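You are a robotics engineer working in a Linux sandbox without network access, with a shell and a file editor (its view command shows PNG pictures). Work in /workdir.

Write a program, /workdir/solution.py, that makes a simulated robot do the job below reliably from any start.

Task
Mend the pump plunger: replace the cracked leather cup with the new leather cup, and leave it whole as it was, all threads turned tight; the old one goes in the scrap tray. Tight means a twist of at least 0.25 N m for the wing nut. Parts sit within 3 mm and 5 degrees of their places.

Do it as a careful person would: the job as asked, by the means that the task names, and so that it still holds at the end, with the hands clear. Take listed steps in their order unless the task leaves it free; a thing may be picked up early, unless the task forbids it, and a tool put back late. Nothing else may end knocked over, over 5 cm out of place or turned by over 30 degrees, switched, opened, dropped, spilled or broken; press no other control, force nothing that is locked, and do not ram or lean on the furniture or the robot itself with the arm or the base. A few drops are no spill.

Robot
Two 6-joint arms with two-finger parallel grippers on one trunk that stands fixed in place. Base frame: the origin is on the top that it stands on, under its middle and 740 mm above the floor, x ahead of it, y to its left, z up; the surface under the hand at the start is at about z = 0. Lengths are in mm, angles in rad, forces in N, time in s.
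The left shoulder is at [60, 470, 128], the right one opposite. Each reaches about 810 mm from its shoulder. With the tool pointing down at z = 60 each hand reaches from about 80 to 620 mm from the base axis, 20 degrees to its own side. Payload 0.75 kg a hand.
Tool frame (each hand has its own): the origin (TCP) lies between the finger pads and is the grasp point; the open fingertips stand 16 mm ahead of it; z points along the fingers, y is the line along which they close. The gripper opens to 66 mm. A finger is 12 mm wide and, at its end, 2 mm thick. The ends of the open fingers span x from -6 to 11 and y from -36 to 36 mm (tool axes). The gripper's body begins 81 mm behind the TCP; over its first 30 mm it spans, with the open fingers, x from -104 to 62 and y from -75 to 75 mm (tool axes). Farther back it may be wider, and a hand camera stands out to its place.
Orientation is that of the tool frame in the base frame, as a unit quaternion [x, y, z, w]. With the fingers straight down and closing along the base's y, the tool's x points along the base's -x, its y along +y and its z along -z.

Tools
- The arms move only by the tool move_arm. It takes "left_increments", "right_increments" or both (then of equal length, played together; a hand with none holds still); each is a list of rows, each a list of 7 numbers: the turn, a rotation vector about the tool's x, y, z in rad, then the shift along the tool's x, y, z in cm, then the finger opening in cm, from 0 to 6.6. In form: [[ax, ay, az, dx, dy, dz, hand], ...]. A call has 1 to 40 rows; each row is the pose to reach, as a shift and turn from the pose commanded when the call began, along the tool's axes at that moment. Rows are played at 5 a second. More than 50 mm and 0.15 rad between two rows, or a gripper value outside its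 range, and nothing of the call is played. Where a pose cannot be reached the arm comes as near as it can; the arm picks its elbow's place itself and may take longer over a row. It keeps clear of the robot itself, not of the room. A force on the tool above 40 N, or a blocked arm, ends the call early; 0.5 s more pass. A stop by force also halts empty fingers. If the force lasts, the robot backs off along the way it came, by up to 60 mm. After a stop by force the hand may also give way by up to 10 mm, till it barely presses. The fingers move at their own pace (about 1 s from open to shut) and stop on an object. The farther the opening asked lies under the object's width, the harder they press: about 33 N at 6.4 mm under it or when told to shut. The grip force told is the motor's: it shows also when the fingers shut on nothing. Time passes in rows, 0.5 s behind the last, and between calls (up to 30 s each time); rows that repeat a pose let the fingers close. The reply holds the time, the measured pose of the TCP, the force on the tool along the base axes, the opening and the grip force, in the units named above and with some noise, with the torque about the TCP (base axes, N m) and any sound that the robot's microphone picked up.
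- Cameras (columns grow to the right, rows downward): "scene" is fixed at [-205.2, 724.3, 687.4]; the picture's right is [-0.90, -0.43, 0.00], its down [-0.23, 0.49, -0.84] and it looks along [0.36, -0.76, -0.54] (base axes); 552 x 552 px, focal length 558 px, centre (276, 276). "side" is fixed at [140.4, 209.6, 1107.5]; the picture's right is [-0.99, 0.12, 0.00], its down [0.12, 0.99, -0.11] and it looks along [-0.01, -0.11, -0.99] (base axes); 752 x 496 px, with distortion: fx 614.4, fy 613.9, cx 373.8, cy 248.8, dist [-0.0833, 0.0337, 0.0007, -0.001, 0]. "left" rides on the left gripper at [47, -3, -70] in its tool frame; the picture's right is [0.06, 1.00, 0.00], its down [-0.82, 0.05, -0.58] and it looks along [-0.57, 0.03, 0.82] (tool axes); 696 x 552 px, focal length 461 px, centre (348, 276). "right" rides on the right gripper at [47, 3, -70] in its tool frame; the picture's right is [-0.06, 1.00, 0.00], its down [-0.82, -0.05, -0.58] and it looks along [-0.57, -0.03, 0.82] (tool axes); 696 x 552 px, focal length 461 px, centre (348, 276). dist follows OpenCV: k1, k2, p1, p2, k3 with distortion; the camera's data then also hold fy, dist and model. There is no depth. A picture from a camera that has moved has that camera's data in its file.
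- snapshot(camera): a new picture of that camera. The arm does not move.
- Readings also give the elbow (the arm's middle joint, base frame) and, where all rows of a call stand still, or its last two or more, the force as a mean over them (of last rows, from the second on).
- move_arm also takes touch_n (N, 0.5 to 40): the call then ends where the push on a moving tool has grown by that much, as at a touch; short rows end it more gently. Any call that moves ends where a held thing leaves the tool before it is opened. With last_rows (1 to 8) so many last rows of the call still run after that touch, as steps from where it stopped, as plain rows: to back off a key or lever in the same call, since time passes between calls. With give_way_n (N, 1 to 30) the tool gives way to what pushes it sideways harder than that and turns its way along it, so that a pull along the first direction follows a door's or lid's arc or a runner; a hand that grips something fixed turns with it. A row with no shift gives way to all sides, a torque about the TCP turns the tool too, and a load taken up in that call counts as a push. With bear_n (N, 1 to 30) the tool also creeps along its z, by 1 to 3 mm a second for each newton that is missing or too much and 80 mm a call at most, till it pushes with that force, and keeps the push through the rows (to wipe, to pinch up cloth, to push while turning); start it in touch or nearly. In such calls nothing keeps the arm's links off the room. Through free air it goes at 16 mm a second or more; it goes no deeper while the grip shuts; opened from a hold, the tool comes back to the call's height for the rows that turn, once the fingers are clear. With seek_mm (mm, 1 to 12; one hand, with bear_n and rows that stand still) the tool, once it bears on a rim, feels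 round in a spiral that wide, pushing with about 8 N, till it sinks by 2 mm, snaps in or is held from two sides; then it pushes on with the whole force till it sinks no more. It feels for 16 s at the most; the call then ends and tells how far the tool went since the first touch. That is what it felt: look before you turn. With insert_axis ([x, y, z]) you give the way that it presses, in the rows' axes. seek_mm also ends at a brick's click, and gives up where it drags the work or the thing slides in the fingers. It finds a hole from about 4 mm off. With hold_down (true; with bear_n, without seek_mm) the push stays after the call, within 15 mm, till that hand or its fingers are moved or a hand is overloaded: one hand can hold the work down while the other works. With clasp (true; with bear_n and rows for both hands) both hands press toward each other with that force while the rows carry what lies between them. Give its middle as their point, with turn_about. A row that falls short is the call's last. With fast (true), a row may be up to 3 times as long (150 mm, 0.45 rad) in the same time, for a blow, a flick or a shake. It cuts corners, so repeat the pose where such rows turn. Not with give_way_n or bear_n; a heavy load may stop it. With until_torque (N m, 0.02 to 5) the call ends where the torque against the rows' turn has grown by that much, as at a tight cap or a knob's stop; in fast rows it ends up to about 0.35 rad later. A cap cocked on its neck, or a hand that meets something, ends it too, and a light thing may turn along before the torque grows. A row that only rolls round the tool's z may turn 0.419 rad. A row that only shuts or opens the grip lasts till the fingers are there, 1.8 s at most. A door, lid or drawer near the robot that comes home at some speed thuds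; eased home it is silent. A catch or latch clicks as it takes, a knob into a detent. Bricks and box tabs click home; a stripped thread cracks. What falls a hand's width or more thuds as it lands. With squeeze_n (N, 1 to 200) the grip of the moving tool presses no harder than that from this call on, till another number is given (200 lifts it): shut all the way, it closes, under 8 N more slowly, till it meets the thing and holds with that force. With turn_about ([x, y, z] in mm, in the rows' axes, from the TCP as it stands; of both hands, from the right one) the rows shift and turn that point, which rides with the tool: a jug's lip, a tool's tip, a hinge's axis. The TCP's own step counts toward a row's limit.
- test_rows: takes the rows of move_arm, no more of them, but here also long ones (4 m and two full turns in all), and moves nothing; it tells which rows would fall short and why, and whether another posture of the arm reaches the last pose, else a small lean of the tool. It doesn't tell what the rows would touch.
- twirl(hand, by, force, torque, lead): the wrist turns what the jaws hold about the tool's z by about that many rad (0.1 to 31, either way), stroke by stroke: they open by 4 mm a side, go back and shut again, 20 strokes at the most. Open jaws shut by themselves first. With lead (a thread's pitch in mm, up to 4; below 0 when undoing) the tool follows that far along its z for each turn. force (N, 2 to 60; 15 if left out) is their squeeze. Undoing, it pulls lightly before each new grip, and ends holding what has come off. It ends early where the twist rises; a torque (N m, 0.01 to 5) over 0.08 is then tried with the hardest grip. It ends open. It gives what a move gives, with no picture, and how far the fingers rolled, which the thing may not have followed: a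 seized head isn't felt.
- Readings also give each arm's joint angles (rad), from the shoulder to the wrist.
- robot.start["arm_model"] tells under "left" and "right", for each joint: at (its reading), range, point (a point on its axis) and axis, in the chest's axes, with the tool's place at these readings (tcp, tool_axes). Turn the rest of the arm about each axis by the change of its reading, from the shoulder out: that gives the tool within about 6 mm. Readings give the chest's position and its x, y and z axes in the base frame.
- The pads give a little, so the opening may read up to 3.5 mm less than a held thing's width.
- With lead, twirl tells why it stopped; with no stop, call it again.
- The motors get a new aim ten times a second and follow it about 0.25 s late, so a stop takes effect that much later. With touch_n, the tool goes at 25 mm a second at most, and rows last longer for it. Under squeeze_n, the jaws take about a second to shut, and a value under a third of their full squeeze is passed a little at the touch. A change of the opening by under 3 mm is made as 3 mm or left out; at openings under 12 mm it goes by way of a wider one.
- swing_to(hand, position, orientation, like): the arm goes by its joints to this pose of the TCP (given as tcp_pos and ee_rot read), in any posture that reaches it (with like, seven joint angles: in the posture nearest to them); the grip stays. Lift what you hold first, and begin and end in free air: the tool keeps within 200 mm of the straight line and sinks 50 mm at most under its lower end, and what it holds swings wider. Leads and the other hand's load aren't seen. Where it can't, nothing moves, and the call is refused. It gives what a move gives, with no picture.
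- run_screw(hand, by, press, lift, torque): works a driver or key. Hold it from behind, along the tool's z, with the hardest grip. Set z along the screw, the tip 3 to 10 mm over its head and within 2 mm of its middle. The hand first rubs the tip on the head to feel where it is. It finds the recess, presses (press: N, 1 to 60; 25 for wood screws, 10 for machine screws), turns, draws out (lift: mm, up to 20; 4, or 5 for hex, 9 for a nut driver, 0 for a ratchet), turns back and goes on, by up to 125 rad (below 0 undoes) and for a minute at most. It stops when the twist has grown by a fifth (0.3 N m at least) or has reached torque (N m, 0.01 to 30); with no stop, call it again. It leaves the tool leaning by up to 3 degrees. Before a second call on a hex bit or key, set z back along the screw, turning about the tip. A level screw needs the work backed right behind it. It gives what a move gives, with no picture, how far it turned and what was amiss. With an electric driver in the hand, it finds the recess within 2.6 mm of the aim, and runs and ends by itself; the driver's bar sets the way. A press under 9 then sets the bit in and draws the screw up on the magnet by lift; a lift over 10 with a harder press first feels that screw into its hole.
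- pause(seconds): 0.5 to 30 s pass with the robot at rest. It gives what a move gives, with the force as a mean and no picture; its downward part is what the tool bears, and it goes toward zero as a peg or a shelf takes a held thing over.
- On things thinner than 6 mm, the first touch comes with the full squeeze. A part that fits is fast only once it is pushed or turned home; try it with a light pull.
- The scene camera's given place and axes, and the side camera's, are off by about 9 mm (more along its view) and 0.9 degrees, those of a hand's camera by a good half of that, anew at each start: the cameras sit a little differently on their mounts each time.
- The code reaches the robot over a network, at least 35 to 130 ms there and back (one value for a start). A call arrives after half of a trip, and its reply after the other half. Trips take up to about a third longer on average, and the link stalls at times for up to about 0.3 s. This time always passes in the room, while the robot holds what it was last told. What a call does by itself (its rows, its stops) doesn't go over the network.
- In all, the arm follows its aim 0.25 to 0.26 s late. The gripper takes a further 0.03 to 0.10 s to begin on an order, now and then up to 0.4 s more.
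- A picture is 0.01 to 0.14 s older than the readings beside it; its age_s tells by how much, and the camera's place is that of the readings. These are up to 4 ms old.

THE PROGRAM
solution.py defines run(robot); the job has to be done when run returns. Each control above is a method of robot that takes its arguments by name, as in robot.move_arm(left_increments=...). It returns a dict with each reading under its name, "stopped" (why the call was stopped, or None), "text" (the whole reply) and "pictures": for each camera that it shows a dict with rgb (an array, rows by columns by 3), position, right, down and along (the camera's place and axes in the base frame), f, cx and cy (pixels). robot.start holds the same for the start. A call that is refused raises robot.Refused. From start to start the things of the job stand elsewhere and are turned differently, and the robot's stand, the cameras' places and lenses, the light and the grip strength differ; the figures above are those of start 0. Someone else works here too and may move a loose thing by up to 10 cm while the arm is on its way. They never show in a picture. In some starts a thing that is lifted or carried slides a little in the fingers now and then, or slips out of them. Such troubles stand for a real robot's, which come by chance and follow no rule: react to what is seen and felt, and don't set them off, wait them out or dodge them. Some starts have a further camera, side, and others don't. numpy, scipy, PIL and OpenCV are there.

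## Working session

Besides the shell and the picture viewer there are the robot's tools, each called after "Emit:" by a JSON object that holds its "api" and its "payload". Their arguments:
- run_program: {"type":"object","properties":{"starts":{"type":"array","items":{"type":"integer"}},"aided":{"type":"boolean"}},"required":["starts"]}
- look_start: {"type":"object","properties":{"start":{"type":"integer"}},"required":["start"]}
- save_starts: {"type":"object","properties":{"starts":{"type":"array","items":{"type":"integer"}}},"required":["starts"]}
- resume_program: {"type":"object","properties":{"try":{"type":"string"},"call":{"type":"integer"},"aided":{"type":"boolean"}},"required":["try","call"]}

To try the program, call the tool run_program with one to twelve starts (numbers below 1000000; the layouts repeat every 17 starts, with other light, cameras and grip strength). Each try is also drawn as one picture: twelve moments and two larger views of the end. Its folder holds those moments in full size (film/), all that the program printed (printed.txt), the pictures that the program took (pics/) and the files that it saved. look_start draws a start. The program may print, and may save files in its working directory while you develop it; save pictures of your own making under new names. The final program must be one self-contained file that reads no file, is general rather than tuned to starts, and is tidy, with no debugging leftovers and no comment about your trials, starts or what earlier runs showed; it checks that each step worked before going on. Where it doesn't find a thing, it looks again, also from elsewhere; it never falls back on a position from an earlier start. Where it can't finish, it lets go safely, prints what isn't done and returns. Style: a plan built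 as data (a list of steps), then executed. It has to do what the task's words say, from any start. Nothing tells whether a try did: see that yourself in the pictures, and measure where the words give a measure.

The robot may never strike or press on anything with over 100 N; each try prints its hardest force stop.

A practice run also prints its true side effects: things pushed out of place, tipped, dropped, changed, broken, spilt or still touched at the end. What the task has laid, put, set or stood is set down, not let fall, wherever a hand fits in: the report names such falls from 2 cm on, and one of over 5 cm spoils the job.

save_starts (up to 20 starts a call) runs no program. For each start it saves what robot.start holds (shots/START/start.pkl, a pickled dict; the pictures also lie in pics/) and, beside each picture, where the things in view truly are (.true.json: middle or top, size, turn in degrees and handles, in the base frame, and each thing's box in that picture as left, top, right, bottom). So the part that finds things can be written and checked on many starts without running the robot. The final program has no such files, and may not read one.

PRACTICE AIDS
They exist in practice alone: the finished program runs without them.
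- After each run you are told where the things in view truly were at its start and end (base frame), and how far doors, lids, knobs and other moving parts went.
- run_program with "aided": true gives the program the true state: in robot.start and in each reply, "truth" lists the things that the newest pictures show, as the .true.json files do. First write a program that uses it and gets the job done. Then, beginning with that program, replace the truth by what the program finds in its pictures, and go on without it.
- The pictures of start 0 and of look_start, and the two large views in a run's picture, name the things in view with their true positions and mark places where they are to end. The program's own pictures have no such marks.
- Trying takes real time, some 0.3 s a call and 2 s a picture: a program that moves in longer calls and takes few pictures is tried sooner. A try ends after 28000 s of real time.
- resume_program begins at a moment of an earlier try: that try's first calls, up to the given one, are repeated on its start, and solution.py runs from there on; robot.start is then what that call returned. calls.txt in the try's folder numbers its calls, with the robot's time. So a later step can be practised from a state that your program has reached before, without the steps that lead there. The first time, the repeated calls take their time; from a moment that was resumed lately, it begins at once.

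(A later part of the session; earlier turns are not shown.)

```bash
cd /workdir; cat src/c_view.py
```

```text
# ---------------------------------------------------------------- pictures

class Lens:
    def __init__(self, picture):
        self.focus = np.array([picture["f"], picture.get("fy") or picture["f"]], float)
        self.centre = np.array([picture["cx"], picture["cy"]], float) - 0.5
        self.dist = picture.get("dist")

    def bend(self, xy):
        if self.dist is None:
            return xy
        k1, k2, p1, p2, k3 = self.dist
        x, y = xy[..., 0], xy[..., 1]
        rr = np.minimum(x * x + y * y, 1.0)
        gain = 1 + rr * (k1 + rr * (k2 + rr * k3))
        return np.stack([x * gain + 2 * p1 * x * y + p2 * (rr + 2 * x * x),
                         y * gain + 2 * p2 * x * y + p1 * (rr + 2 * y * y)], -1)

    def project(self, pose, points):
        local = (points - pose[1]) @ pose[0]
        return self.centre + self.focus * self.bend(local[..., :2] / np.maximum(local[..., 2:], 5))


class Edges:
    """Outline points of a model, each with the edge pixel found for it."""

    def __init__(self, points, pixels, normals, solid, sought):
        self.points, self.pixels, self.normals = points, pixels, normals
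        self.solid, self.sought = solid, sought
        self.weights = np.full(len(points), 60 / max(len(points), 15))

    def gaps(self, lens, pose, points=None):
        points = self.points if points is None else points
        return ((lens.project(pose, points) - self.pixels) * self.normals).sum(1)


def peaks(score, grid, near, reach, spacing, least):
    """Up to four (score, place) maxima within reach of a place."""
    score = score * (np.linalg.norm(grid - near[:2], axis=2) < reach)
    found = []
    while len(found) < 4 and score.max() > least:
        around = np.linalg.norm(grid - grid[np.unravel_index(score.argmax(), score.shape)], axis=2) < spacing
        found.append((score.max(), np.r_[grid[around & (score > 0.93 * score.max())].mean(0), 0]))
        score = score * ~around
    return found


class View:
    """A picture and the best known pose of its camera."""

    def __init__(self, picture):
        self.rgb = np.asarray(picture["rgb"])
        self.lens = Lens(picture)
        axes = np.column_stack([picture["right"], picture["down"], picture["along"]])
        self.pose = Rotation.from_matrix(axes).as_matrix(), np.array(picture["position"], float)
        self.size = np.array(self.rgb.shape[1::-1])
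        self.hidden = np.zeros(self.rgb.shape[:2], np.uint8)

    def project(self, points):
        return self.lens.project(self.pose, np.asarray(points, float))

    def sample(self, image, pixels, outside=0.0):
        return ndimage.map_coordinates(image, [pixels[..., 1], pixels[..., 0]], order=1, cval=outside)

    def hide(self, polygon):
        """Leave this part of the picture, and a little more, out of all fits."""
        corners = [np.round(polygon).astype(np.int32)]
        cv2.fillPoly(self.hidden, corners, 1)
        cv2.polylines(self.hidden, corners, True, 1, 9)

    def hide_balls(self, balls):
        for centre, radius in zip(balls[:, :3], balls[:, 3]):
            if (centre - self.pose[1]) @ self.pose[0][:, 2] > 2 * radius:
                cv2.circle(self.hidden, self.project(centre).astype(int).tolist(), int(radius * self.scale(centre)), 1, -1)

    def shows(self, pixels, border=4):
        inside = ((pixels > border) & (pixels < self.size - 1 - border)).all(-1)
        spots = np.where(inside[..., None], pixels, 0).astype(int)
        return inside & (self.hidden[spots[..., 1], spots[..., 0]] == 0)

    @cached_property
    def tones(self):
        """How red, yellow and light each pixel is, judged against the wood of the table under this light."""
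        r, g, b = cv2.split(cv2.GaussianBlur(self.rgb.astype(np.float32), (0, 0), 1) + 4)
        tones = red, yellow, light = np.log(r / g), np.log(g / b), np.log(r + g + b)
        warm = (red > 0.05) & (red < 0.38) & (yellow > 0.19) & (yellow < 0.55) & (light > 5)
        wood = [np.median(tone[warm]) for tone in tones] if warm.sum() > 2000 else (0.2, 0.32, 5.7)
        return [tone - of_wood for tone, of_wood in zip(tones, wood)]

    @cached_property
    def colours(self):
        """Masks of each colour."""
        red, yellow, light = self.tones
        masks = {"wood": (abs(red) < 0.07) & (abs(yellow) < 0.12) & (light > -0.8),
                 "shade": (red > -0.05) & (yellow < 0.12) & (light < -0.5),
                 "orange": (abs(red - 0.29) < 0.12) & (abs(yellow - 0.17) < 0.15),
                 "red": (red > 0.25) & (yellow < 0.02),
                 "pink": (red > 0.1) & (yellow < -0.1),
                 "blue": (red + yellow < -0.88) & (red < -0.35),
                 "brass": (yellow > 0.2) & (abs(red) < 0.17),
                 "dark": (light < -0.4) & (red < -0.12),
                 "worn": (light < -0.1) & (abs(red + 0.07) < 0.12) & (abs(yellow + 0.27) < 0.13),
                 "steel": (light > 0.15) & (yellow < -0.17)}
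        masks["ground"] = masks["wood"] | masks["shade"] | masks["red"] | masks["pink"]
        return {name: mask.astype(np.float32) for name, mask in masks.items()}

    @cached_property
    def signals(self):
        """Images that rise steeply into things of each colour."""
        r, g, b = cv2.split(self.rgb.astype(np.float32))
        total = r + g + b + 30
        shade = self.colours["shade"] * (self.tones[2] + 0.5)
        maps = {"blue": 4 * np.clip((b - r) / total, -0.2, 0.05), "brass": (r + g - 2 * b) / 200,
                "dark": shade - np.log(total), "worn": np.log(b + 10) / 2 - np.log(r + 10),
                "orange": 6 * (r - g) / total, "rim": (g + b) / 240,
                "finger": (np.min([r, g, b], 0) - 2 * np.max([r, g, b], 0)) / 150}
        return {name: cv2.GaussianBlur(m, (0, 0), 0.7) for name, m in maps.items()}

    def share(self, colour, grid, z, inner, outer):
        """For each point of a square grid, the seen share of a ring round it that has this colour."""
        cell = grid[1, 0, 0] - grid[0, 0, 0]
        pixels = self.project(np.dstack([grid, np.full(grid.shape[:2], z)]))
        seen = self.shows(pixels, 0).astype(np.float32)
        span = np.arange(-(outer // cell), outer // cell + 1) * cell
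        radii = np.hypot(*np.meshgrid(span, span))
        ring = ((radii >= inner) & (radii <= outer)).astype(np.float32)
        have, seen = (cv2.filter2D(m, -1, ring / ring.sum(), borderType=cv2.BORDER_CONSTANT)
                      for m in (self.sample(self.colours[colour], pixels) * seen, seen))
        return have / np.maximum(seen, 0.6)

    def outline(self, shape, gap=5.0):
        """Visible points of each solid's outline: (solid, points, pixels, normals)."""
        hulls = []
        for points, _ in shape:
            pixels = self.project(points)
            order = cv2.convexHull(pixels.astype(np.float32), returnPoints=False).ravel()
            corners = pixels[order]
            sides = np.roll(corners, -1, 0) - corners
            lengths = np.maximum(np.linalg.norm(sides, axis=1), 1e-9)
            hulls.append((order, corners, sides, lengths, sides[:, ::-1] * [1, -1] / lengths[:, None]))
        for i, ((points, colour), (order, corners, sides, lengths, normals)) in enumerate(zip(shape, hulls)):
            if colour is None or not 10 < lengths.sum() < 6000:
                continue
            ends = np.r_[0, np.cumsum(lengths)]
            along = np.linspace(0, ends[-1], max(30, int(ends[-1] / gap)), endpoint=False)
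            k = np.searchsorted(ends, along, "right") - 1
            part = ((along - ends[k]) / lengths[k])[:, None]
            a, b = points[order[k]], points[np.roll(order, -1)[k]]
            depth_a, depth_b = [(end - self.pose[1]) @ self.pose[0][:, 2:] for end in (a, b)]
            spots = a + (b - a) * part * depth_a / (part * depth_a + (1 - part) * depth_b)
            pixels = self.project(spots)
            seen = self.shows(pixels)
            for j, (_, others, _, _, outward) in enumerate(hulls):
                if j > i or (j < i and shape[j][1] == colour != "rim"):
                    seen &= (pixels @ outward.T - (others * outward).sum(1)).max(1) > 3
            yield i, spots[seen], pixels[seen], normals[k][seen]

    def nearest_edge(self, colour, pixels, normals, reach):
        """Where the colour's signal falls most steeply along each normal."""
        steps = np.arange(-reach - 1, reach + 1.01, 0.5)
        line = np.clip(pixels[:, None] + normals[:, None] * steps[:, None], 0, self.size - 1)
        values = self.sample(self.signals[colour], line)
        fall, steps = values[:, :-2] - values[:, 2:], steps[1:-1]
        fall = abs(fall) if colour == "rim" else fall
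        best = np.clip(np.argmax(fall * np.exp(-0.5 * (steps / reach) ** 2), 1), 1, len(steps) - 2)
        a, b, c = (fall[np.arange(len(best)), best + k] for k in (-1, 0, 1))
        shift = steps[best] + 0.5 * np.clip(0.5 * (a - c) / np.minimum(a - 2 * b + c, -1e-6), -1, 1)
        return pixels + normals * shift[:, None], b > 0.04

    def edges(self, shape, reach):
        found, sought = [(np.zeros((0, 3)), np.zeros((0, 2)), np.zeros((0, 2)), np.zeros(0, int))], 0
        for i, points, pixels, normals in self.outline(shape):
            sought += len(points)
            if len(points):
                pixels, good = self.nearest_edge(shape[i][1], pixels, normals, reach)
                found.append((points[good], pixels[good], normals[good], np.full(good.sum(), i)))
        return Edges(*map(np.concatenate, zip(*found)), sought)

    def contrast(self, shape, width):
        """A quick measure of how well the shape's outline parts its colour from the rest."""
        total = 0.0
        for i, _, pixels, normals in self.outline(shape, 8.0):
            inside, outside = (self.sample(self.signals[shape[i][1]], np.clip(pixels + w * normals, 0, self.size - 1))
                               for w in (-width, width))
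            total += np.clip(abs(inside - outside) if shape[i][1] == "rim" else inside - outside, -0.4, 0.4).sum()
        return total

    def scale(self, point):
        """Pixels to a millimetre at this point."""
        return self.lens.focus[0] / max((point - self.pose[1]) @ self.pose[0][:, 2], 40)

    def align(self, shape, guess, sigma, reach):
        """Lay the shape on the picture from this pose on; sigma bounds the shift and the turn."""
        def pose(x):
            return turn(x[3:]) @ guess.R, guess.p + x[:3]

        def gaps(x):
            R, p = pose(x)
            return edges.gaps(self.lens, self.pose, points @ R.T + p), edges.weights

        x = np.zeros(6)
        for reach in np.geomspace(max(reach, 4), 3, 4):
            edges = self.edges(placed(shape, *pose(x)), reach)
            if len(edges.points) < 12:
                return guess._replace(share=0.0)
            points = (edges.points - pose(x)[1]) @ pose(x)[0]
            x = robust_fit(gaps, x, np.maximum(sigma, 1e-4), np.zeros(6), max(reach / 4, 0.6), 3)
        tolerance = max(1.2, 0.4 * self.scale(guess.p))
        return Fit(*pose(x), np.sum(abs(gaps(x)[0]) < tolerance) / max(edges.sought, 30))

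    def match(self, shape, guesses, sigma, slack, keep=3):
        """The best fit from the most promising of these guesses, each good to slack mm."""
        reach = min(slack * self.scale(guesses[0].p), 30)
        if len(guesses) > keep:
            guesses = sorted(guesses, key=lambda g: -self.contrast(placed(shape, g.R, g.p), max(reach / 2, 2)))
        return max((self.align(shape, guess, sigma, reach) for guess in guesses[:keep]), key=lambda fit: fit.share)

    def spot_vise(self, near, reach):
        """(score, place) where brass stands over blue."""
        grid = square_grid(near, reach + 70, 5)
        score = self.share("blue", grid, 40, 0, 65) * self.share("brass", grid, 128, 0, 24)
        return peaks(score, grid, near, reach, 100, 0.02)

    def find_vise(self, stack, near, yaws, tilt):
        """The fit of the vise near a place, for a camera whose tilt is known this well."""
        places = [place for _, place in self.spot_vise(near, 110)] or [near]
        guesses = [upright(places[0] + [x, y, 0], yaw) for yaw in yaws for x in (-7, 7) for y in (-7, 7)]
        return self.match(vise_shape(stack), guesses, [20, 20, 12, tilt, tilt, 0.15], 14, 6)

    def handle_share(self, fit):
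        """How much steel shows where the vise at this pose has its handle."""
        bar = np.mgrid[88:112:2, -60:61:2, 29:30].reshape(3, -1).T
        return self.sample(self.colours["steel"], self.project(bar @ fit.R.T + fit.p)).mean()

    def anchor(self, seen, true):
        """Move the camera so that what was seen at one pose stands at its true one."""
        R = true.R @ seen.R.T
        self.pose = R @ self.pose[0], true.p + R @ (self.pose[1] - seen.p)

    def surround(self, shape):
        """The share of a ring round the shape that is in view and shows bare ground."""
        points = np.concatenate([points for points, _ in shape])
        width = 2 + 2.5 * self.scale(points.mean(0))
        return sum(self.sample(self.colours["ground"], pixels + width * normals).sum()
                   for _, _, pixels, normals in self.outline([(points, "rim")], np.inf)) / 30

    def on_table(self, name, guesses):
        """The best fit of a part at rest in one of these poses; the bore shows which way up a disc is."""
        kind, leaning = KINDS[name], abs(guesses[0].R[2, 2]) < 0.9
        sigma = [6, 6, 1, 0.04 * leaning, 0.04 * leaning, 0.2 * (leaning or name == NUT)]
        fit = self.match(kind.shape, guesses, sigma, kind.patch[0] / 4 + 1)
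        if name == NUT:
            return fit._replace(share=fit.share - 0.1 * fit.fallen)
        bore = lathe((6.4, kind.bulk[1] if (self.pose[1] - fit.p) @ fit.R[:, 2] > 0 else kind.mouth))
        bore = self.align([(bore, "rim")], fit, [0.5, 0.5, 0.5, 0, 0, 0], 1.5 * self.scale(fit.p))
        return fit._replace(share=fit.share * (0.65 + 0.35 * bore.share) - 0.05 * fit.fallen)

    def find(self, name, near, reach):
        """Fits of this part within reach of a place and on that level, their share cut by what crowds or hides them."""
        kind, level = KINDS[name], near[2]
        radius, height = kind.patch
        grid = square_grid(near, reach + radius + 30, radius / 6)
        patch = self.share(kind.colour, grid, level + height, 0, radius)
        score = (patch > 0.3) * patch * self.share("ground", grid, level, 1.25 * radius + 6, 1.25 * radius + 20)
        for blob, place in peaks(score, grid, near, reach, 2 * radius, 0.15):
            fit = max((self.on_table(name, lies(name, side, level, self.pose[1], at_height(place, level + height)))
                       for side in ((0, 0), *kind.sides)), key=lambda fit: fit.share)
            yield fit._replace(share=(2 * fit.share + blob) / 3 * self.surround(placed(kind.shape, fit.R, fit.p)))

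    def find_again(self, name, fit):
        """The fit of a part near the pose in which another picture showed it."""
        fit = self.on_table(name, [fit._replace(p=fit.p + [x, y, 0]) for x in range(-8, 9, 4) for y in range(-8, 9, 4)])
        return fit._replace(share=fit.share * self.surround(placed(KINDS[name].shape, fit.R, fit.p)))

    def tray_votes(self, grid):
        """1 where the picture is red over a tray's whole height, -1 where it shows the table."""
        red, wood = ([self.sample(self.colours[colour], self.project(np.dstack([grid, np.full(grid.shape[:2], z)])))
                      for z in (3, 25)] for colour in ("red", "wood"))
        return np.minimum(*red) - np.maximum(*wood)


def find_tray(views, near, reach):
    """The fit of the red rectangle that these pictures agree on; of equal ones, the nearest."""
    grid = square_grid(near, reach + 100, 4)
    votes = np.clip(sum(view.tray_votes(grid) for view in views), -1, 1).astype(np.float32)
    distance = np.linalg.norm(grid - near[:2], axis=2)
    fits = []
    for yaw in np.arange(0, np.pi, 7.5 * DEG):
        kernel = (abs(square_grid((0, 0), 96, 4) @ turn(UP * yaw)[:2, :2]) < (72, 57)).all(2).astype(np.float32)
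        score = cv2.filter2D(votes, -1, kernel / kernel.sum(), borderType=cv2.BORDER_CONSTANT)
        score = np.where(distance < reach, score - 1e-4 * distance, -1)
        fits.append(upright(np.r_[grid[np.unravel_index(score.argmax(), score.shape)], 0], yaw, score.max()))
    return max(fits, key=lambda fit: fit.share)
```

```bash
cd /workdir; cat src/d_arm.py
```

```text
# ---------------------------------------------------------------- an arm

JOINTS = [0, 1, 3, 4, 5, 6]
# Spread of an arm's unknown errors: joint offsets, sag of shoulder and elbow
# per N m, turn and shift of the camera's mount, shift of the whole arm.
ERROR_SPREAD = np.r_[np.array([1, 1, 1, 2.5, 2.5, 2.5, 0.12, 0.12, 0.35, 0.35, 0.35]) * DEG, 4, 4, 4, 1, 1, 1]
FRICTION = np.array([0.15, 0.65, 0.45, 0.25, 0.25, 0.1]) * DEG
# Balls (x, y, z, radius) in the tool frame that cover the open hand and the way of its fingertips.
HAND = np.array([(2, side * y, z, radius) for side in (-1, 1)
                 for y, z, radius in ((20, 9, 8), (35, 9, 8), (42, -10, 12), (47, -42, 17), (42, -112, 42))]
                + [(-70, 0, -112, 42), (47, 0, -88, 24), (0, 0, -180, 45)], float)
FULL_STRETCH = 0.985
MOST_ROLL = 2.85
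LEAN_RANGE = (-0.65, 0.92)    # a quarter turn in which the hand's body stays off the table
OPEN = 66.0
FINGERTIPS = [(np.array([(x, y, 16.0) for x in (-6, 9) for y in (-35, 35)]), None)]


class Arm:
    """One arm. Its poses are true ones: readings corrected by what its camera has seen."""

    def __init__(self, robot, side):
        self.robot, self.side = robot, side
        start = robot.start
        model = start["arm_model"][side]
        chest = np.array(start["chest position"], float)
        self.zero = np.array(model["at"])[JOINTS]
        self.limits = np.array(model["range"])[JOINTS]
        self.points = np.array(model["point"])[JOINTS] + chest
        self.axes = np.array(model["axis"])[JOINTS]
        self.axes /= np.linalg.norm(self.axes, axis=1)[:, None]
        self.tool = Rotation.from_matrix(np.transpose(model["tool_axes"])).as_matrix(), model["tcp"] + chest
        self.shoulder = self.points[1]
        self.upper, self.fore, self.hand = np.linalg.norm(np.diff([*self.points[[1, 2, 4]], self.tool[1]], axis=0), axis=1)
        self.inward = -np.sign(self.shoulder[1])
        self.sense = -np.sign(self.axes[5] @ self.tool[0][:, 2])
        self.errors = np.zeros(len(ERROR_SPREAD))
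        sign = 1 if side == "left" else -1
        axes = [[0.06 * sign, 0.9982, 0], [-0.8167, 0.0492 * sign, -0.575], [-0.574, 0.0345 * sign, 0.8182]]
        self.mount = Rotation.from_matrix(np.transpose(axes)).as_matrix(), np.array([47.2, -2.87 * sign, -70.2])
        self.read(start)
        self.aim = self.q.copy()
        self.grip = OPEN
        self.lag = np.column_stack([np.zeros(6), FRICTION])
        self.lag_doubt = np.array([np.diag([0.4 * DEG, 0.4 * f]) ** 2 for f in FRICTION])
        self.camera_offsets = []
        self.sightings = []
        self.finger_edges = []
        self.held = self.hold = self.width = self.lost = None
        self.astray = False

    # -- kinematics

    def chain(self, q):
        R, shift, points, axes = np.eye(3), np.zeros(3), [], []
        for axis, point, angle in zip(self.axes, self.points, q - self.zero):
            points.append(R @ point + shift)
            axes.append(R @ axis)
            step = turn(axis * angle)
            shift = R @ (point - step @ point) + shift
            R = R @ step
        return R @ self.tool[0], R @ self.tool[1] + shift, np.array(points), np.array(axes)

    def jacobian(self, q):
        R, p, points, axes = self.chain(q)
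        return R, p, np.vstack([axes.T, np.cross(axes, p - points).T])

    def joints_for(self, R, p, q):
        """Joint angles near q that give this pose by the arm's own model, or None."""
        q = q.copy()
        for _ in range(40):
            R_now, p_now, J = self.jacobian(q)
            step = np.linalg.lstsq(J, np.r_[turn_of(R @ R_now.T), p - p_now], rcond=None)[0]
            q += step * min(1, 0.3 / max(abs(step).max(), 1e-9))
            if abs(step).max() < 1e-6:
                return q
        return None

    def bent(self, q, errors):
        """How far each joint truly stands from its reading."""
        _, _, points, axes = self.chain(q)
        levers = [np.cross(points[4] - points[j], -UP) @ axes[j] for j in (1, 2)]
        loads = np.array(levers) * [0.015, 0.014] - [6.0, 4.3] * np.sign(levers)
        return errors[:6] + np.r_[0, errors[6:8] * loads, 0, 0, 0]

    def tool_pose(self, q, errors):
        R, p = self.chain(q + self.bent(q, errors))[:2]
        return R, p + errors[14:17]

    def camera_mount(self, errors):
        return turn(errors[8:11]) @ self.mount[0], self.mount[1] + errors[11:14]

    def camera_pose(self, q, errors):
        R, p = self.tool_pose(q, errors)
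        R_mount, p_mount = self.camera_mount(errors)
        return R @ R_mount, p + R @ p_mount

    def readings_for(self, R, p, near):
        """The joint readings at which the tool truly has this pose, or None."""
        q = self.joints_for(R, p - self.errors[14:17], near)
        if q is None:
            return None
        q = q - self.bent(q, self.errors)
        return q if np.all((q > self.limits[:, 0] - 0.03) & (q < self.limits[:, 1] + 0.03)) else None

    def stretch(self, p):
        """The share of its length that the arm needs to stand upright at p."""
        return np.linalg.norm(p + UP * self.hand - self.shoulder) / (self.upper + self.fore)

    def strain(self, p):
        """About how many mm a place lies beyond the ring in which the arm moves at ease."""
        return max(600 * (self.stretch(p) - FULL_STRETCH), 200 - apart(p, self.shoulder), 0)

    def roll(self, yaw, p):
        """The wrist's roll; it is zero with the camera toward the shoulder."""
        return wrap(yaw - bearing(self.shoulder - p))

    def yaw_for(self, roll, p):
        return bearing(self.shoulder - p) + roll

    def orientation(self, yaw, p, lean=0.0):
        """The tool's axes in a pose; beyond its lean, the hand points outward as far as the reach demands."""
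        out = p - self.shoulder
        span, longest = np.linalg.norm(out), FULL_STRETCH * (self.upper + self.fore)
        outward = np.arcsin(out[2] / span) + np.arcsin(np.clip(
            (span ** 2 + self.hand ** 2 - longest ** 2) / (2 * self.hand * span), -1, 1))
        down = np.column_stack([heading(yaw), heading(yaw - np.pi / 2), -UP])
        return turn(heading(bearing(out) - np.pi / 2) * max(outward, 0)) @ down @ turn([0, -lean, 0])

    def grasp(self, yaw, lean, point, floor):
        """The pose that has a point between the pads and the fingertips at this height."""
        R = self.orientation(yaw, at_height(point, floor + 16), lean)
        return Pose(yaw, point + R[:, 2] * (floor + lowest(FINGERTIPS, R) - point[2]) / R[2, 2], lean)

    def landing(self, yaw, place, share=1.0):
        """The pose that sets the held part down at a place, with this share of the lean that would right it."""
        axis = self.hold.R[:, 2]
        lean = share * np.clip(np.arctan2(-axis[0], -axis[2]), *LEAN_RANGE)
        R = self.orientation(yaw, place + UP * 16, lean)
        p = place - R @ self.hold.p + UP * lowest(KINDS[self.held].shape, R @ self.hold.R)
        return Pose(yaw, at_height(p, max(p[2], place[2] + lowest(FINGERTIPS, R))), lean)

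    def body(self, yaw, p, lean=0.0):
        """Balls that cover the hand, the forearm and the upper arm's outer half."""
        R = self.orientation(yaw, p, lean)
        wrist = p - self.hand * R[:, 2]
        span = np.linalg.norm(wrist - self.shoulder)
        way = (wrist - self.shoulder) / span
        along = (self.upper ** 2 - self.fore ** 2 + span ** 2) / (2 * span)
        across = (UP - way * way[2]) / np.hypot(*way[:2])
        elbow = self.shoulder + way * along + across * np.sqrt(max(self.upper ** 2 - along ** 2, 0))
        links = np.vstack([np.linspace(wrist, elbow, 6), np.linspace(elbow, self.shoulder, 6)[1:3]])
        return np.vstack([np.c_[HAND[:, :3] @ R.T + p, HAND[:, 3]], np.c_[links, np.full(len(links), 42)]])

    @property
    def frame(self):
        return self.tool_pose(self.q, self.errors)

    @property
    def position(self):
        return self.frame[1]

    @property
    def yaw(self):
        return bearing(self.frame[0][:, 1]) + np.pi / 2

    @property
    def pose(self):
        R, p = self.frame
        return Pose(self.yaw, p, -turn_of(self.orientation(self.yaw, p).T @ R)[1])

    @property
    def askew(self):
        """Whether the held part's axis is out of line with the fingers, or the nut hangs by its wings."""
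        return self.hold.tilt < np.pi - 5 * DEG or self.width > KINDS[self.held].width[1]

    @property
    def calibrated(self):
        return len(self.sightings) >= 3 and bool(self.finger_edges)

    # -- readings

    def read(self, reply):
        self.reply = reply
        self.opening = reply[self.side + "_opening"]
        self.squeeze = reply[self.side + "_grasp_force"]
        self.force = np.array(reply[self.side + "_ft_force"], float)
        self.moment = np.array(reply[self.side + "_moment"], float)
        self.read_pose = (Rotation.from_quat(reply[self.side + "_ee_rot"]).as_matrix(),
                          np.array(reply[self.side + "_tcp_pos"], float))
        q = np.array(reply[self.side + "_joint angles"])[JOINTS]
        R, p, J = self.jacobian(q)
        noise = np.array([6e-4] * 3 + [0.08] * 3 + [6e-4] * 6)
        gaps = np.r_[turn_of(self.read_pose[0] @ R.T), self.read_pose[1] - p, np.zeros(6)]
        self.q = q + np.linalg.lstsq(np.vstack([J, np.eye(6)]) / noise[:, None], gaps / noise, rcond=None)[0]

    def look(self):
        """A picture from the hand; it also shows anew how the held part sits in the fingers."""
        view = View(self.robot.snapshot(camera=self.side)["pictures"][self.side])
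        R = view.pose[0] @ self.mount[0].T
        p = view.pose[1] - R @ self.mount[1]
        self.camera_offsets.append(p - self.read_pose[1])
        q = self.joints_for(R, p - np.median(self.camera_offsets, 0), self.q)
        self.q = view.q = self.q if q is None else q
        if not self.finger_edges and self.opening > 50:
            self.sight_fingers(view)
        view.pose = self.camera_mount(self.errors)
        for corners in fingers(self.opening):
            root, tip, heel, back = view.project(corners)
            side = 0 if root[0] < tip[0] else view.size[0]
            view.hide([(side, min(root[1], 290)), root, tip, heel, heel + 3 * (back - heel), (side, 2000)])
        if self.held:
            self.sight_hold(view)
        view.pose = self.camera_pose(view.q, self.errors)
        return view

    def sight_hold(self, view):
        shape = squeezed(self.held, self.opening)
        guesses = [self.hold._replace(p=self.hold.p + [x, 0, z]) for x in range(-6, 7) for z in (-3, 0, 3, 6)]
        fit = view.match(shape, guesses, [2, 0.3, 2, 0.01, 0.1, 0.1 * (self.held == NUT)], 1.2, 6)
        self.hold = fit if fit.share > 0.55 else self.hold._replace(share=0.0)
        for points, _ in placed(shape, self.hold.R, self.hold.p):
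            view.hide(cv2.convexHull(view.project(points).astype(np.float32)))

    # -- calibration

    def sight_fingers(self, view):
        """Find where the camera sits on the hand from the fingers' outline."""
        points, ways = [], []
        for corners, side in zip(fingers(self.opening), (-1, 1)):
            for a, b, first, last, count in ((1, 0, 0.05, 0.5, 25), (1, 2, 0.2, 0.8, 8), (2, 3, 0.05, 0.8, 25)):
                points += [corners[a] + (corners[b] - corners[a]) * t for t in np.linspace(first, last, count)]
                ways += [(corners[b] - corners[a]) * side * (1 if b == 0 else -1)] * count
        points, ways = np.array(points), np.array(ways)

        def outline(mount):
            pixels = view.lens.project(mount, points)
            along = view.lens.project(mount, points + 0.01 * ways) - pixels
            return pixels, along[:, ::-1] * [1, -1] / np.linalg.norm(along, axis=1)[:, None]

        signal = cv2.GaussianBlur(view.signals["finger"], (0, 0), 2)
        pixels, normals = outline(self.mount)
        shifts = np.mgrid[-14:14.1:1, -14:14.1:1, -22:22.1:2].reshape(3, -1).T @ self.mount[0].T
        pixels = view.lens.project(self.mount, points[::3] - shifts[:, None])
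        inside, outside = (view.sample(signal, pixels + width * normals[::3], np.nan) for width in (-6, 6))
        errors = self.errors.copy()
        errors[11:14] = shifts[np.nansum(np.clip(inside - outside, -0.5, 0.5), 1).argmax()]
        for reach in (12, 6, 3):
            pixels, normals = outline(self.camera_mount(errors))
            pixels, good = view.nearest_edge("finger", pixels, normals, reach)
            good &= view.shows(pixels)
            edges = Edges(points[good], pixels[good], normals[good], None, len(points))
            errors = robust_fit(lambda e: (edges.gaps(view.lens, self.camera_mount(e)), edges.weights),
                                errors, ERROR_SPREAD, np.zeros(len(errors)), reach / 4)
        if np.sum(abs(edges.gaps(view.lens, self.camera_mount(errors))) < 1) > 0.78 * len(points):
            self.finger_edges.append((view.lens, edges))
            self.errors[8:14] = errors[8:14]

    def calibrate(self, vise, settled):
        """Fit the arm's errors to all sightings of the vise; returns the vise's pose, refined unless settled."""
        count = len(self.errors)

        def residuals(x):
            errors, R, p = x[:count], turn(UP * x[-1]), np.r_[x[count:-1], 0]
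            parts = [(edges.gaps(lens, self.camera_mount(errors)), edges.weights) for lens, edges in self.finger_edges]
            parts += [(edges.gaps(lens, self.camera_pose(q, errors), edges.points @ R.T + p), edges.weights)
                      for lens, q, edges in self.sightings]
            return tuple(map(np.concatenate, zip(*parts)))

        x = np.r_[self.errors, vise.p[:2], vise.yaw]
        spread = np.r_[ERROR_SPREAD, np.array([40, 40, 0.3]) * (1e-4 if settled else 1)]
        centre = np.r_[np.zeros(count), x[count:]]
        for scale in (30, 5, 1):
            x = robust_fit(residuals, x, spread, centre, scale, 2)
        self.errors = x[:count]
        return vise if settled else upright(np.r_[x[count:-1], 0], x[-1])

    # -- motion

    def increments(self, rows):
        return {self.side + "_increments": [[float(value) for value in (*row, self.grip / 10)] for row in rows]}

    def rows_to(self, aims):
        """Rows through these joint angles, their turns running on past a half turn."""
        R0, p0 = self.chain(self.aim)[:2]
        rows, last = [], np.zeros(3)
        for R, p, _, _ in map(self.chain, aims):
            short = turn_of(R0.T @ R)
            last = short * (1 - 2 * np.pi / np.linalg.norm(short)) if short @ last < -1 else short
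            rows.append((*last, *(R0.T @ (p - p0) / 10)))
        return rows

    def send(self, rows, **options):
        reply = self.robot.move_arm(**self.increments(rows), **options)
        self.read(reply)
        if reply["stopped"] or "bear_n" in options:
            self.aim = self.q.copy()
            self.lag_doubt[:, 0, 0] += (0.6 * DEG) ** 2
        if self.held and (self.opening < self.width - 6 or "left the tool" in (reply["stopped"] or "")):
            self.lost, self.held = self.held, None
            raise Trouble("the %s left the fingers" % self.lost)
        if "short by" in reply["text"]:
            self.aim, self.astray = self.q + self.lag[:, 0], True
            raise Trouble("the %s arm fell short of its aim" % self.side)
        return reply["stopped"]

    def swing_to_aim(self):
        """After falling short, make the commanded pose a known one again."""
        R, p = self.chain(self.aim)[:2]
        self.astray = False
        self.read(self.robot.swing_to(hand=self.side, position=p.tolist(), like=np.insert(self.aim, 2, 0).tolist(),
                                      orientation=Rotation.from_matrix(R).as_quat().tolist()))

    def play(self, aims, **options):
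        """One call through these commanded joint angles; returns why it was stopped, if it was."""
        rows, self.aim = self.rows_to(aims), np.array(aims[-1])
        return self.send(rows, **options)

    def spin(self, angle, step=0.4, **options):
        """Turn the wrist alone, anticlockwise as seen from above."""
        self.aim = self.aim + np.eye(6)[5] * self.sense * angle
        turns = np.linspace(0, -angle, int(np.ceil(abs(angle) / step)) + 1)[1:]
        return self.send([(0, 0, part, 0, 0, 0) for part in turns], **options)

    def shut(self, force):
        self.grip = 0.0
        self.play([self.aim], squeeze_n=force)

    def open(self):
        self.grip, self.held = OPEN, None
        self.play([self.aim])

    def poses(self, waypoints, step):
        """Poses along straight lines through these, the wrist rolling evenly."""
        poses = [self.pose]
        for goal in waypoints:
            ends = [np.r_[self.roll(yaw, p), lean, p] for yaw, p, lean in (poses[-1], goal)]
            change = ends[1] - ends[0]
            count = int(np.ceil(max(1, np.linalg.norm(change[2:]) / step, np.linalg.norm(change[:2]) / 0.13)))
            poses += [Pose(self.yaw_for(x[0], x[2:]), x[2:], x[1]) for x in np.linspace(*ends, count + 1)[1:]]
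        return poses[1:]

    def path(self, waypoints, step):
        """The joint readings along the way through these poses, or None if it leaves the arm's reach."""
        path = [self.q]
        for pose in self.poses(waypoints, step):
            path.append(self.readings_for(self.orientation(*pose), pose.p, path[-1]))
            if path[-1] is None:
                return None
        return path[1:]

    def can_follow(self, waypoints):
        """Whether the robot, asked beforehand, finds the way through these poses in reach."""
        path = self.path(waypoints, 40)
        if path is None:
            return False
        aims = np.array(path[::-1][::len(path) // 40 + 1][::-1]) + self.lag[:, 0]
        return "short by" not in self.robot.test_rows(**self.increments(self.rows_to(aims)))["text"]

    def move(self, *waypoints, step=30.0, rest=1, free=True):
        """Go through these poses, each joint led by the lag that its friction gives it."""
        path = self.path(waypoints, step)
        if path is None:
            raise Trouble("the %s arm cannot reach %s" % (self.side, np.round(waypoints[-1].p)))
        aims, start, before, way = [self.aim], self.q, self.q, np.zeros(6)
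        for q in path:
            moving = abs(q - before) > 0.06 * DEG
            way = np.where(moving, np.sign(q - before), way)
            before = np.where(moving, q, before)
            lead, wanted = self.aim - self.q, self.lag[:, 0] + way * self.lag[:, 1]
            stuck = free & (len(path) == 1) & (way * (lead - wanted) > 0)
            aims += self.rows_between(aims[-1], q + np.where(stuck, lead, wanted))
        aims += [aims[-1]] * rest
        for first in range(1, len(aims), 40):
            stopped = self.play(aims[first:first + 40])
            if stopped:
                raise Trouble("the %s arm met something (%s)" % (self.side, stopped))
        if free:
            self.learn_lag(np.where(abs(self.q - start) > 0.15 * DEG, way, 0))

    def rows_between(self, first, last):
        (R0, p0), (R1, p1) = self.chain(first)[:2], self.chain(last)[:2]
        count = max(1, np.linalg.norm(turn_of(R0.T @ R1)) / 0.143, np.linalg.norm(p1 - p0) / 45)
        return list(np.linspace(first, last, int(np.ceil(count)) + 1)[1:])

    def learn_lag(self, way):
        """Per joint, filter the steady lag and the friction's share of it."""
        for j in np.flatnonzero(way):
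            h = np.array([1, way[j]])
            doubt = self.lag_doubt[j] + np.diag([0.06 * DEG, 0.01 * DEG]) ** 2
            gain = doubt @ h / (h @ doubt @ h + (0.15 * DEG) ** 2)
            self.lag[j] += gain * (self.aim[j] - self.q[j] - h @ self.lag[j])
            self.lag[j, 1] = np.clip(self.lag[j, 1], 0.3 * FRICTION[j], 3 * FRICTION[j])
            self.lag_doubt[j] = doubt - np.outer(gain, h @ doubt)

    def settle(self, pose, level=0.6, height=1.5, tries=6):
        """Correct the resting pose till it is this near."""
        for _ in range(tries):
            if apart(self.position, pose.p) > level or abs(self.position[2] - pose.p[2]) > height:
                self.move(pose, rest=0)
```

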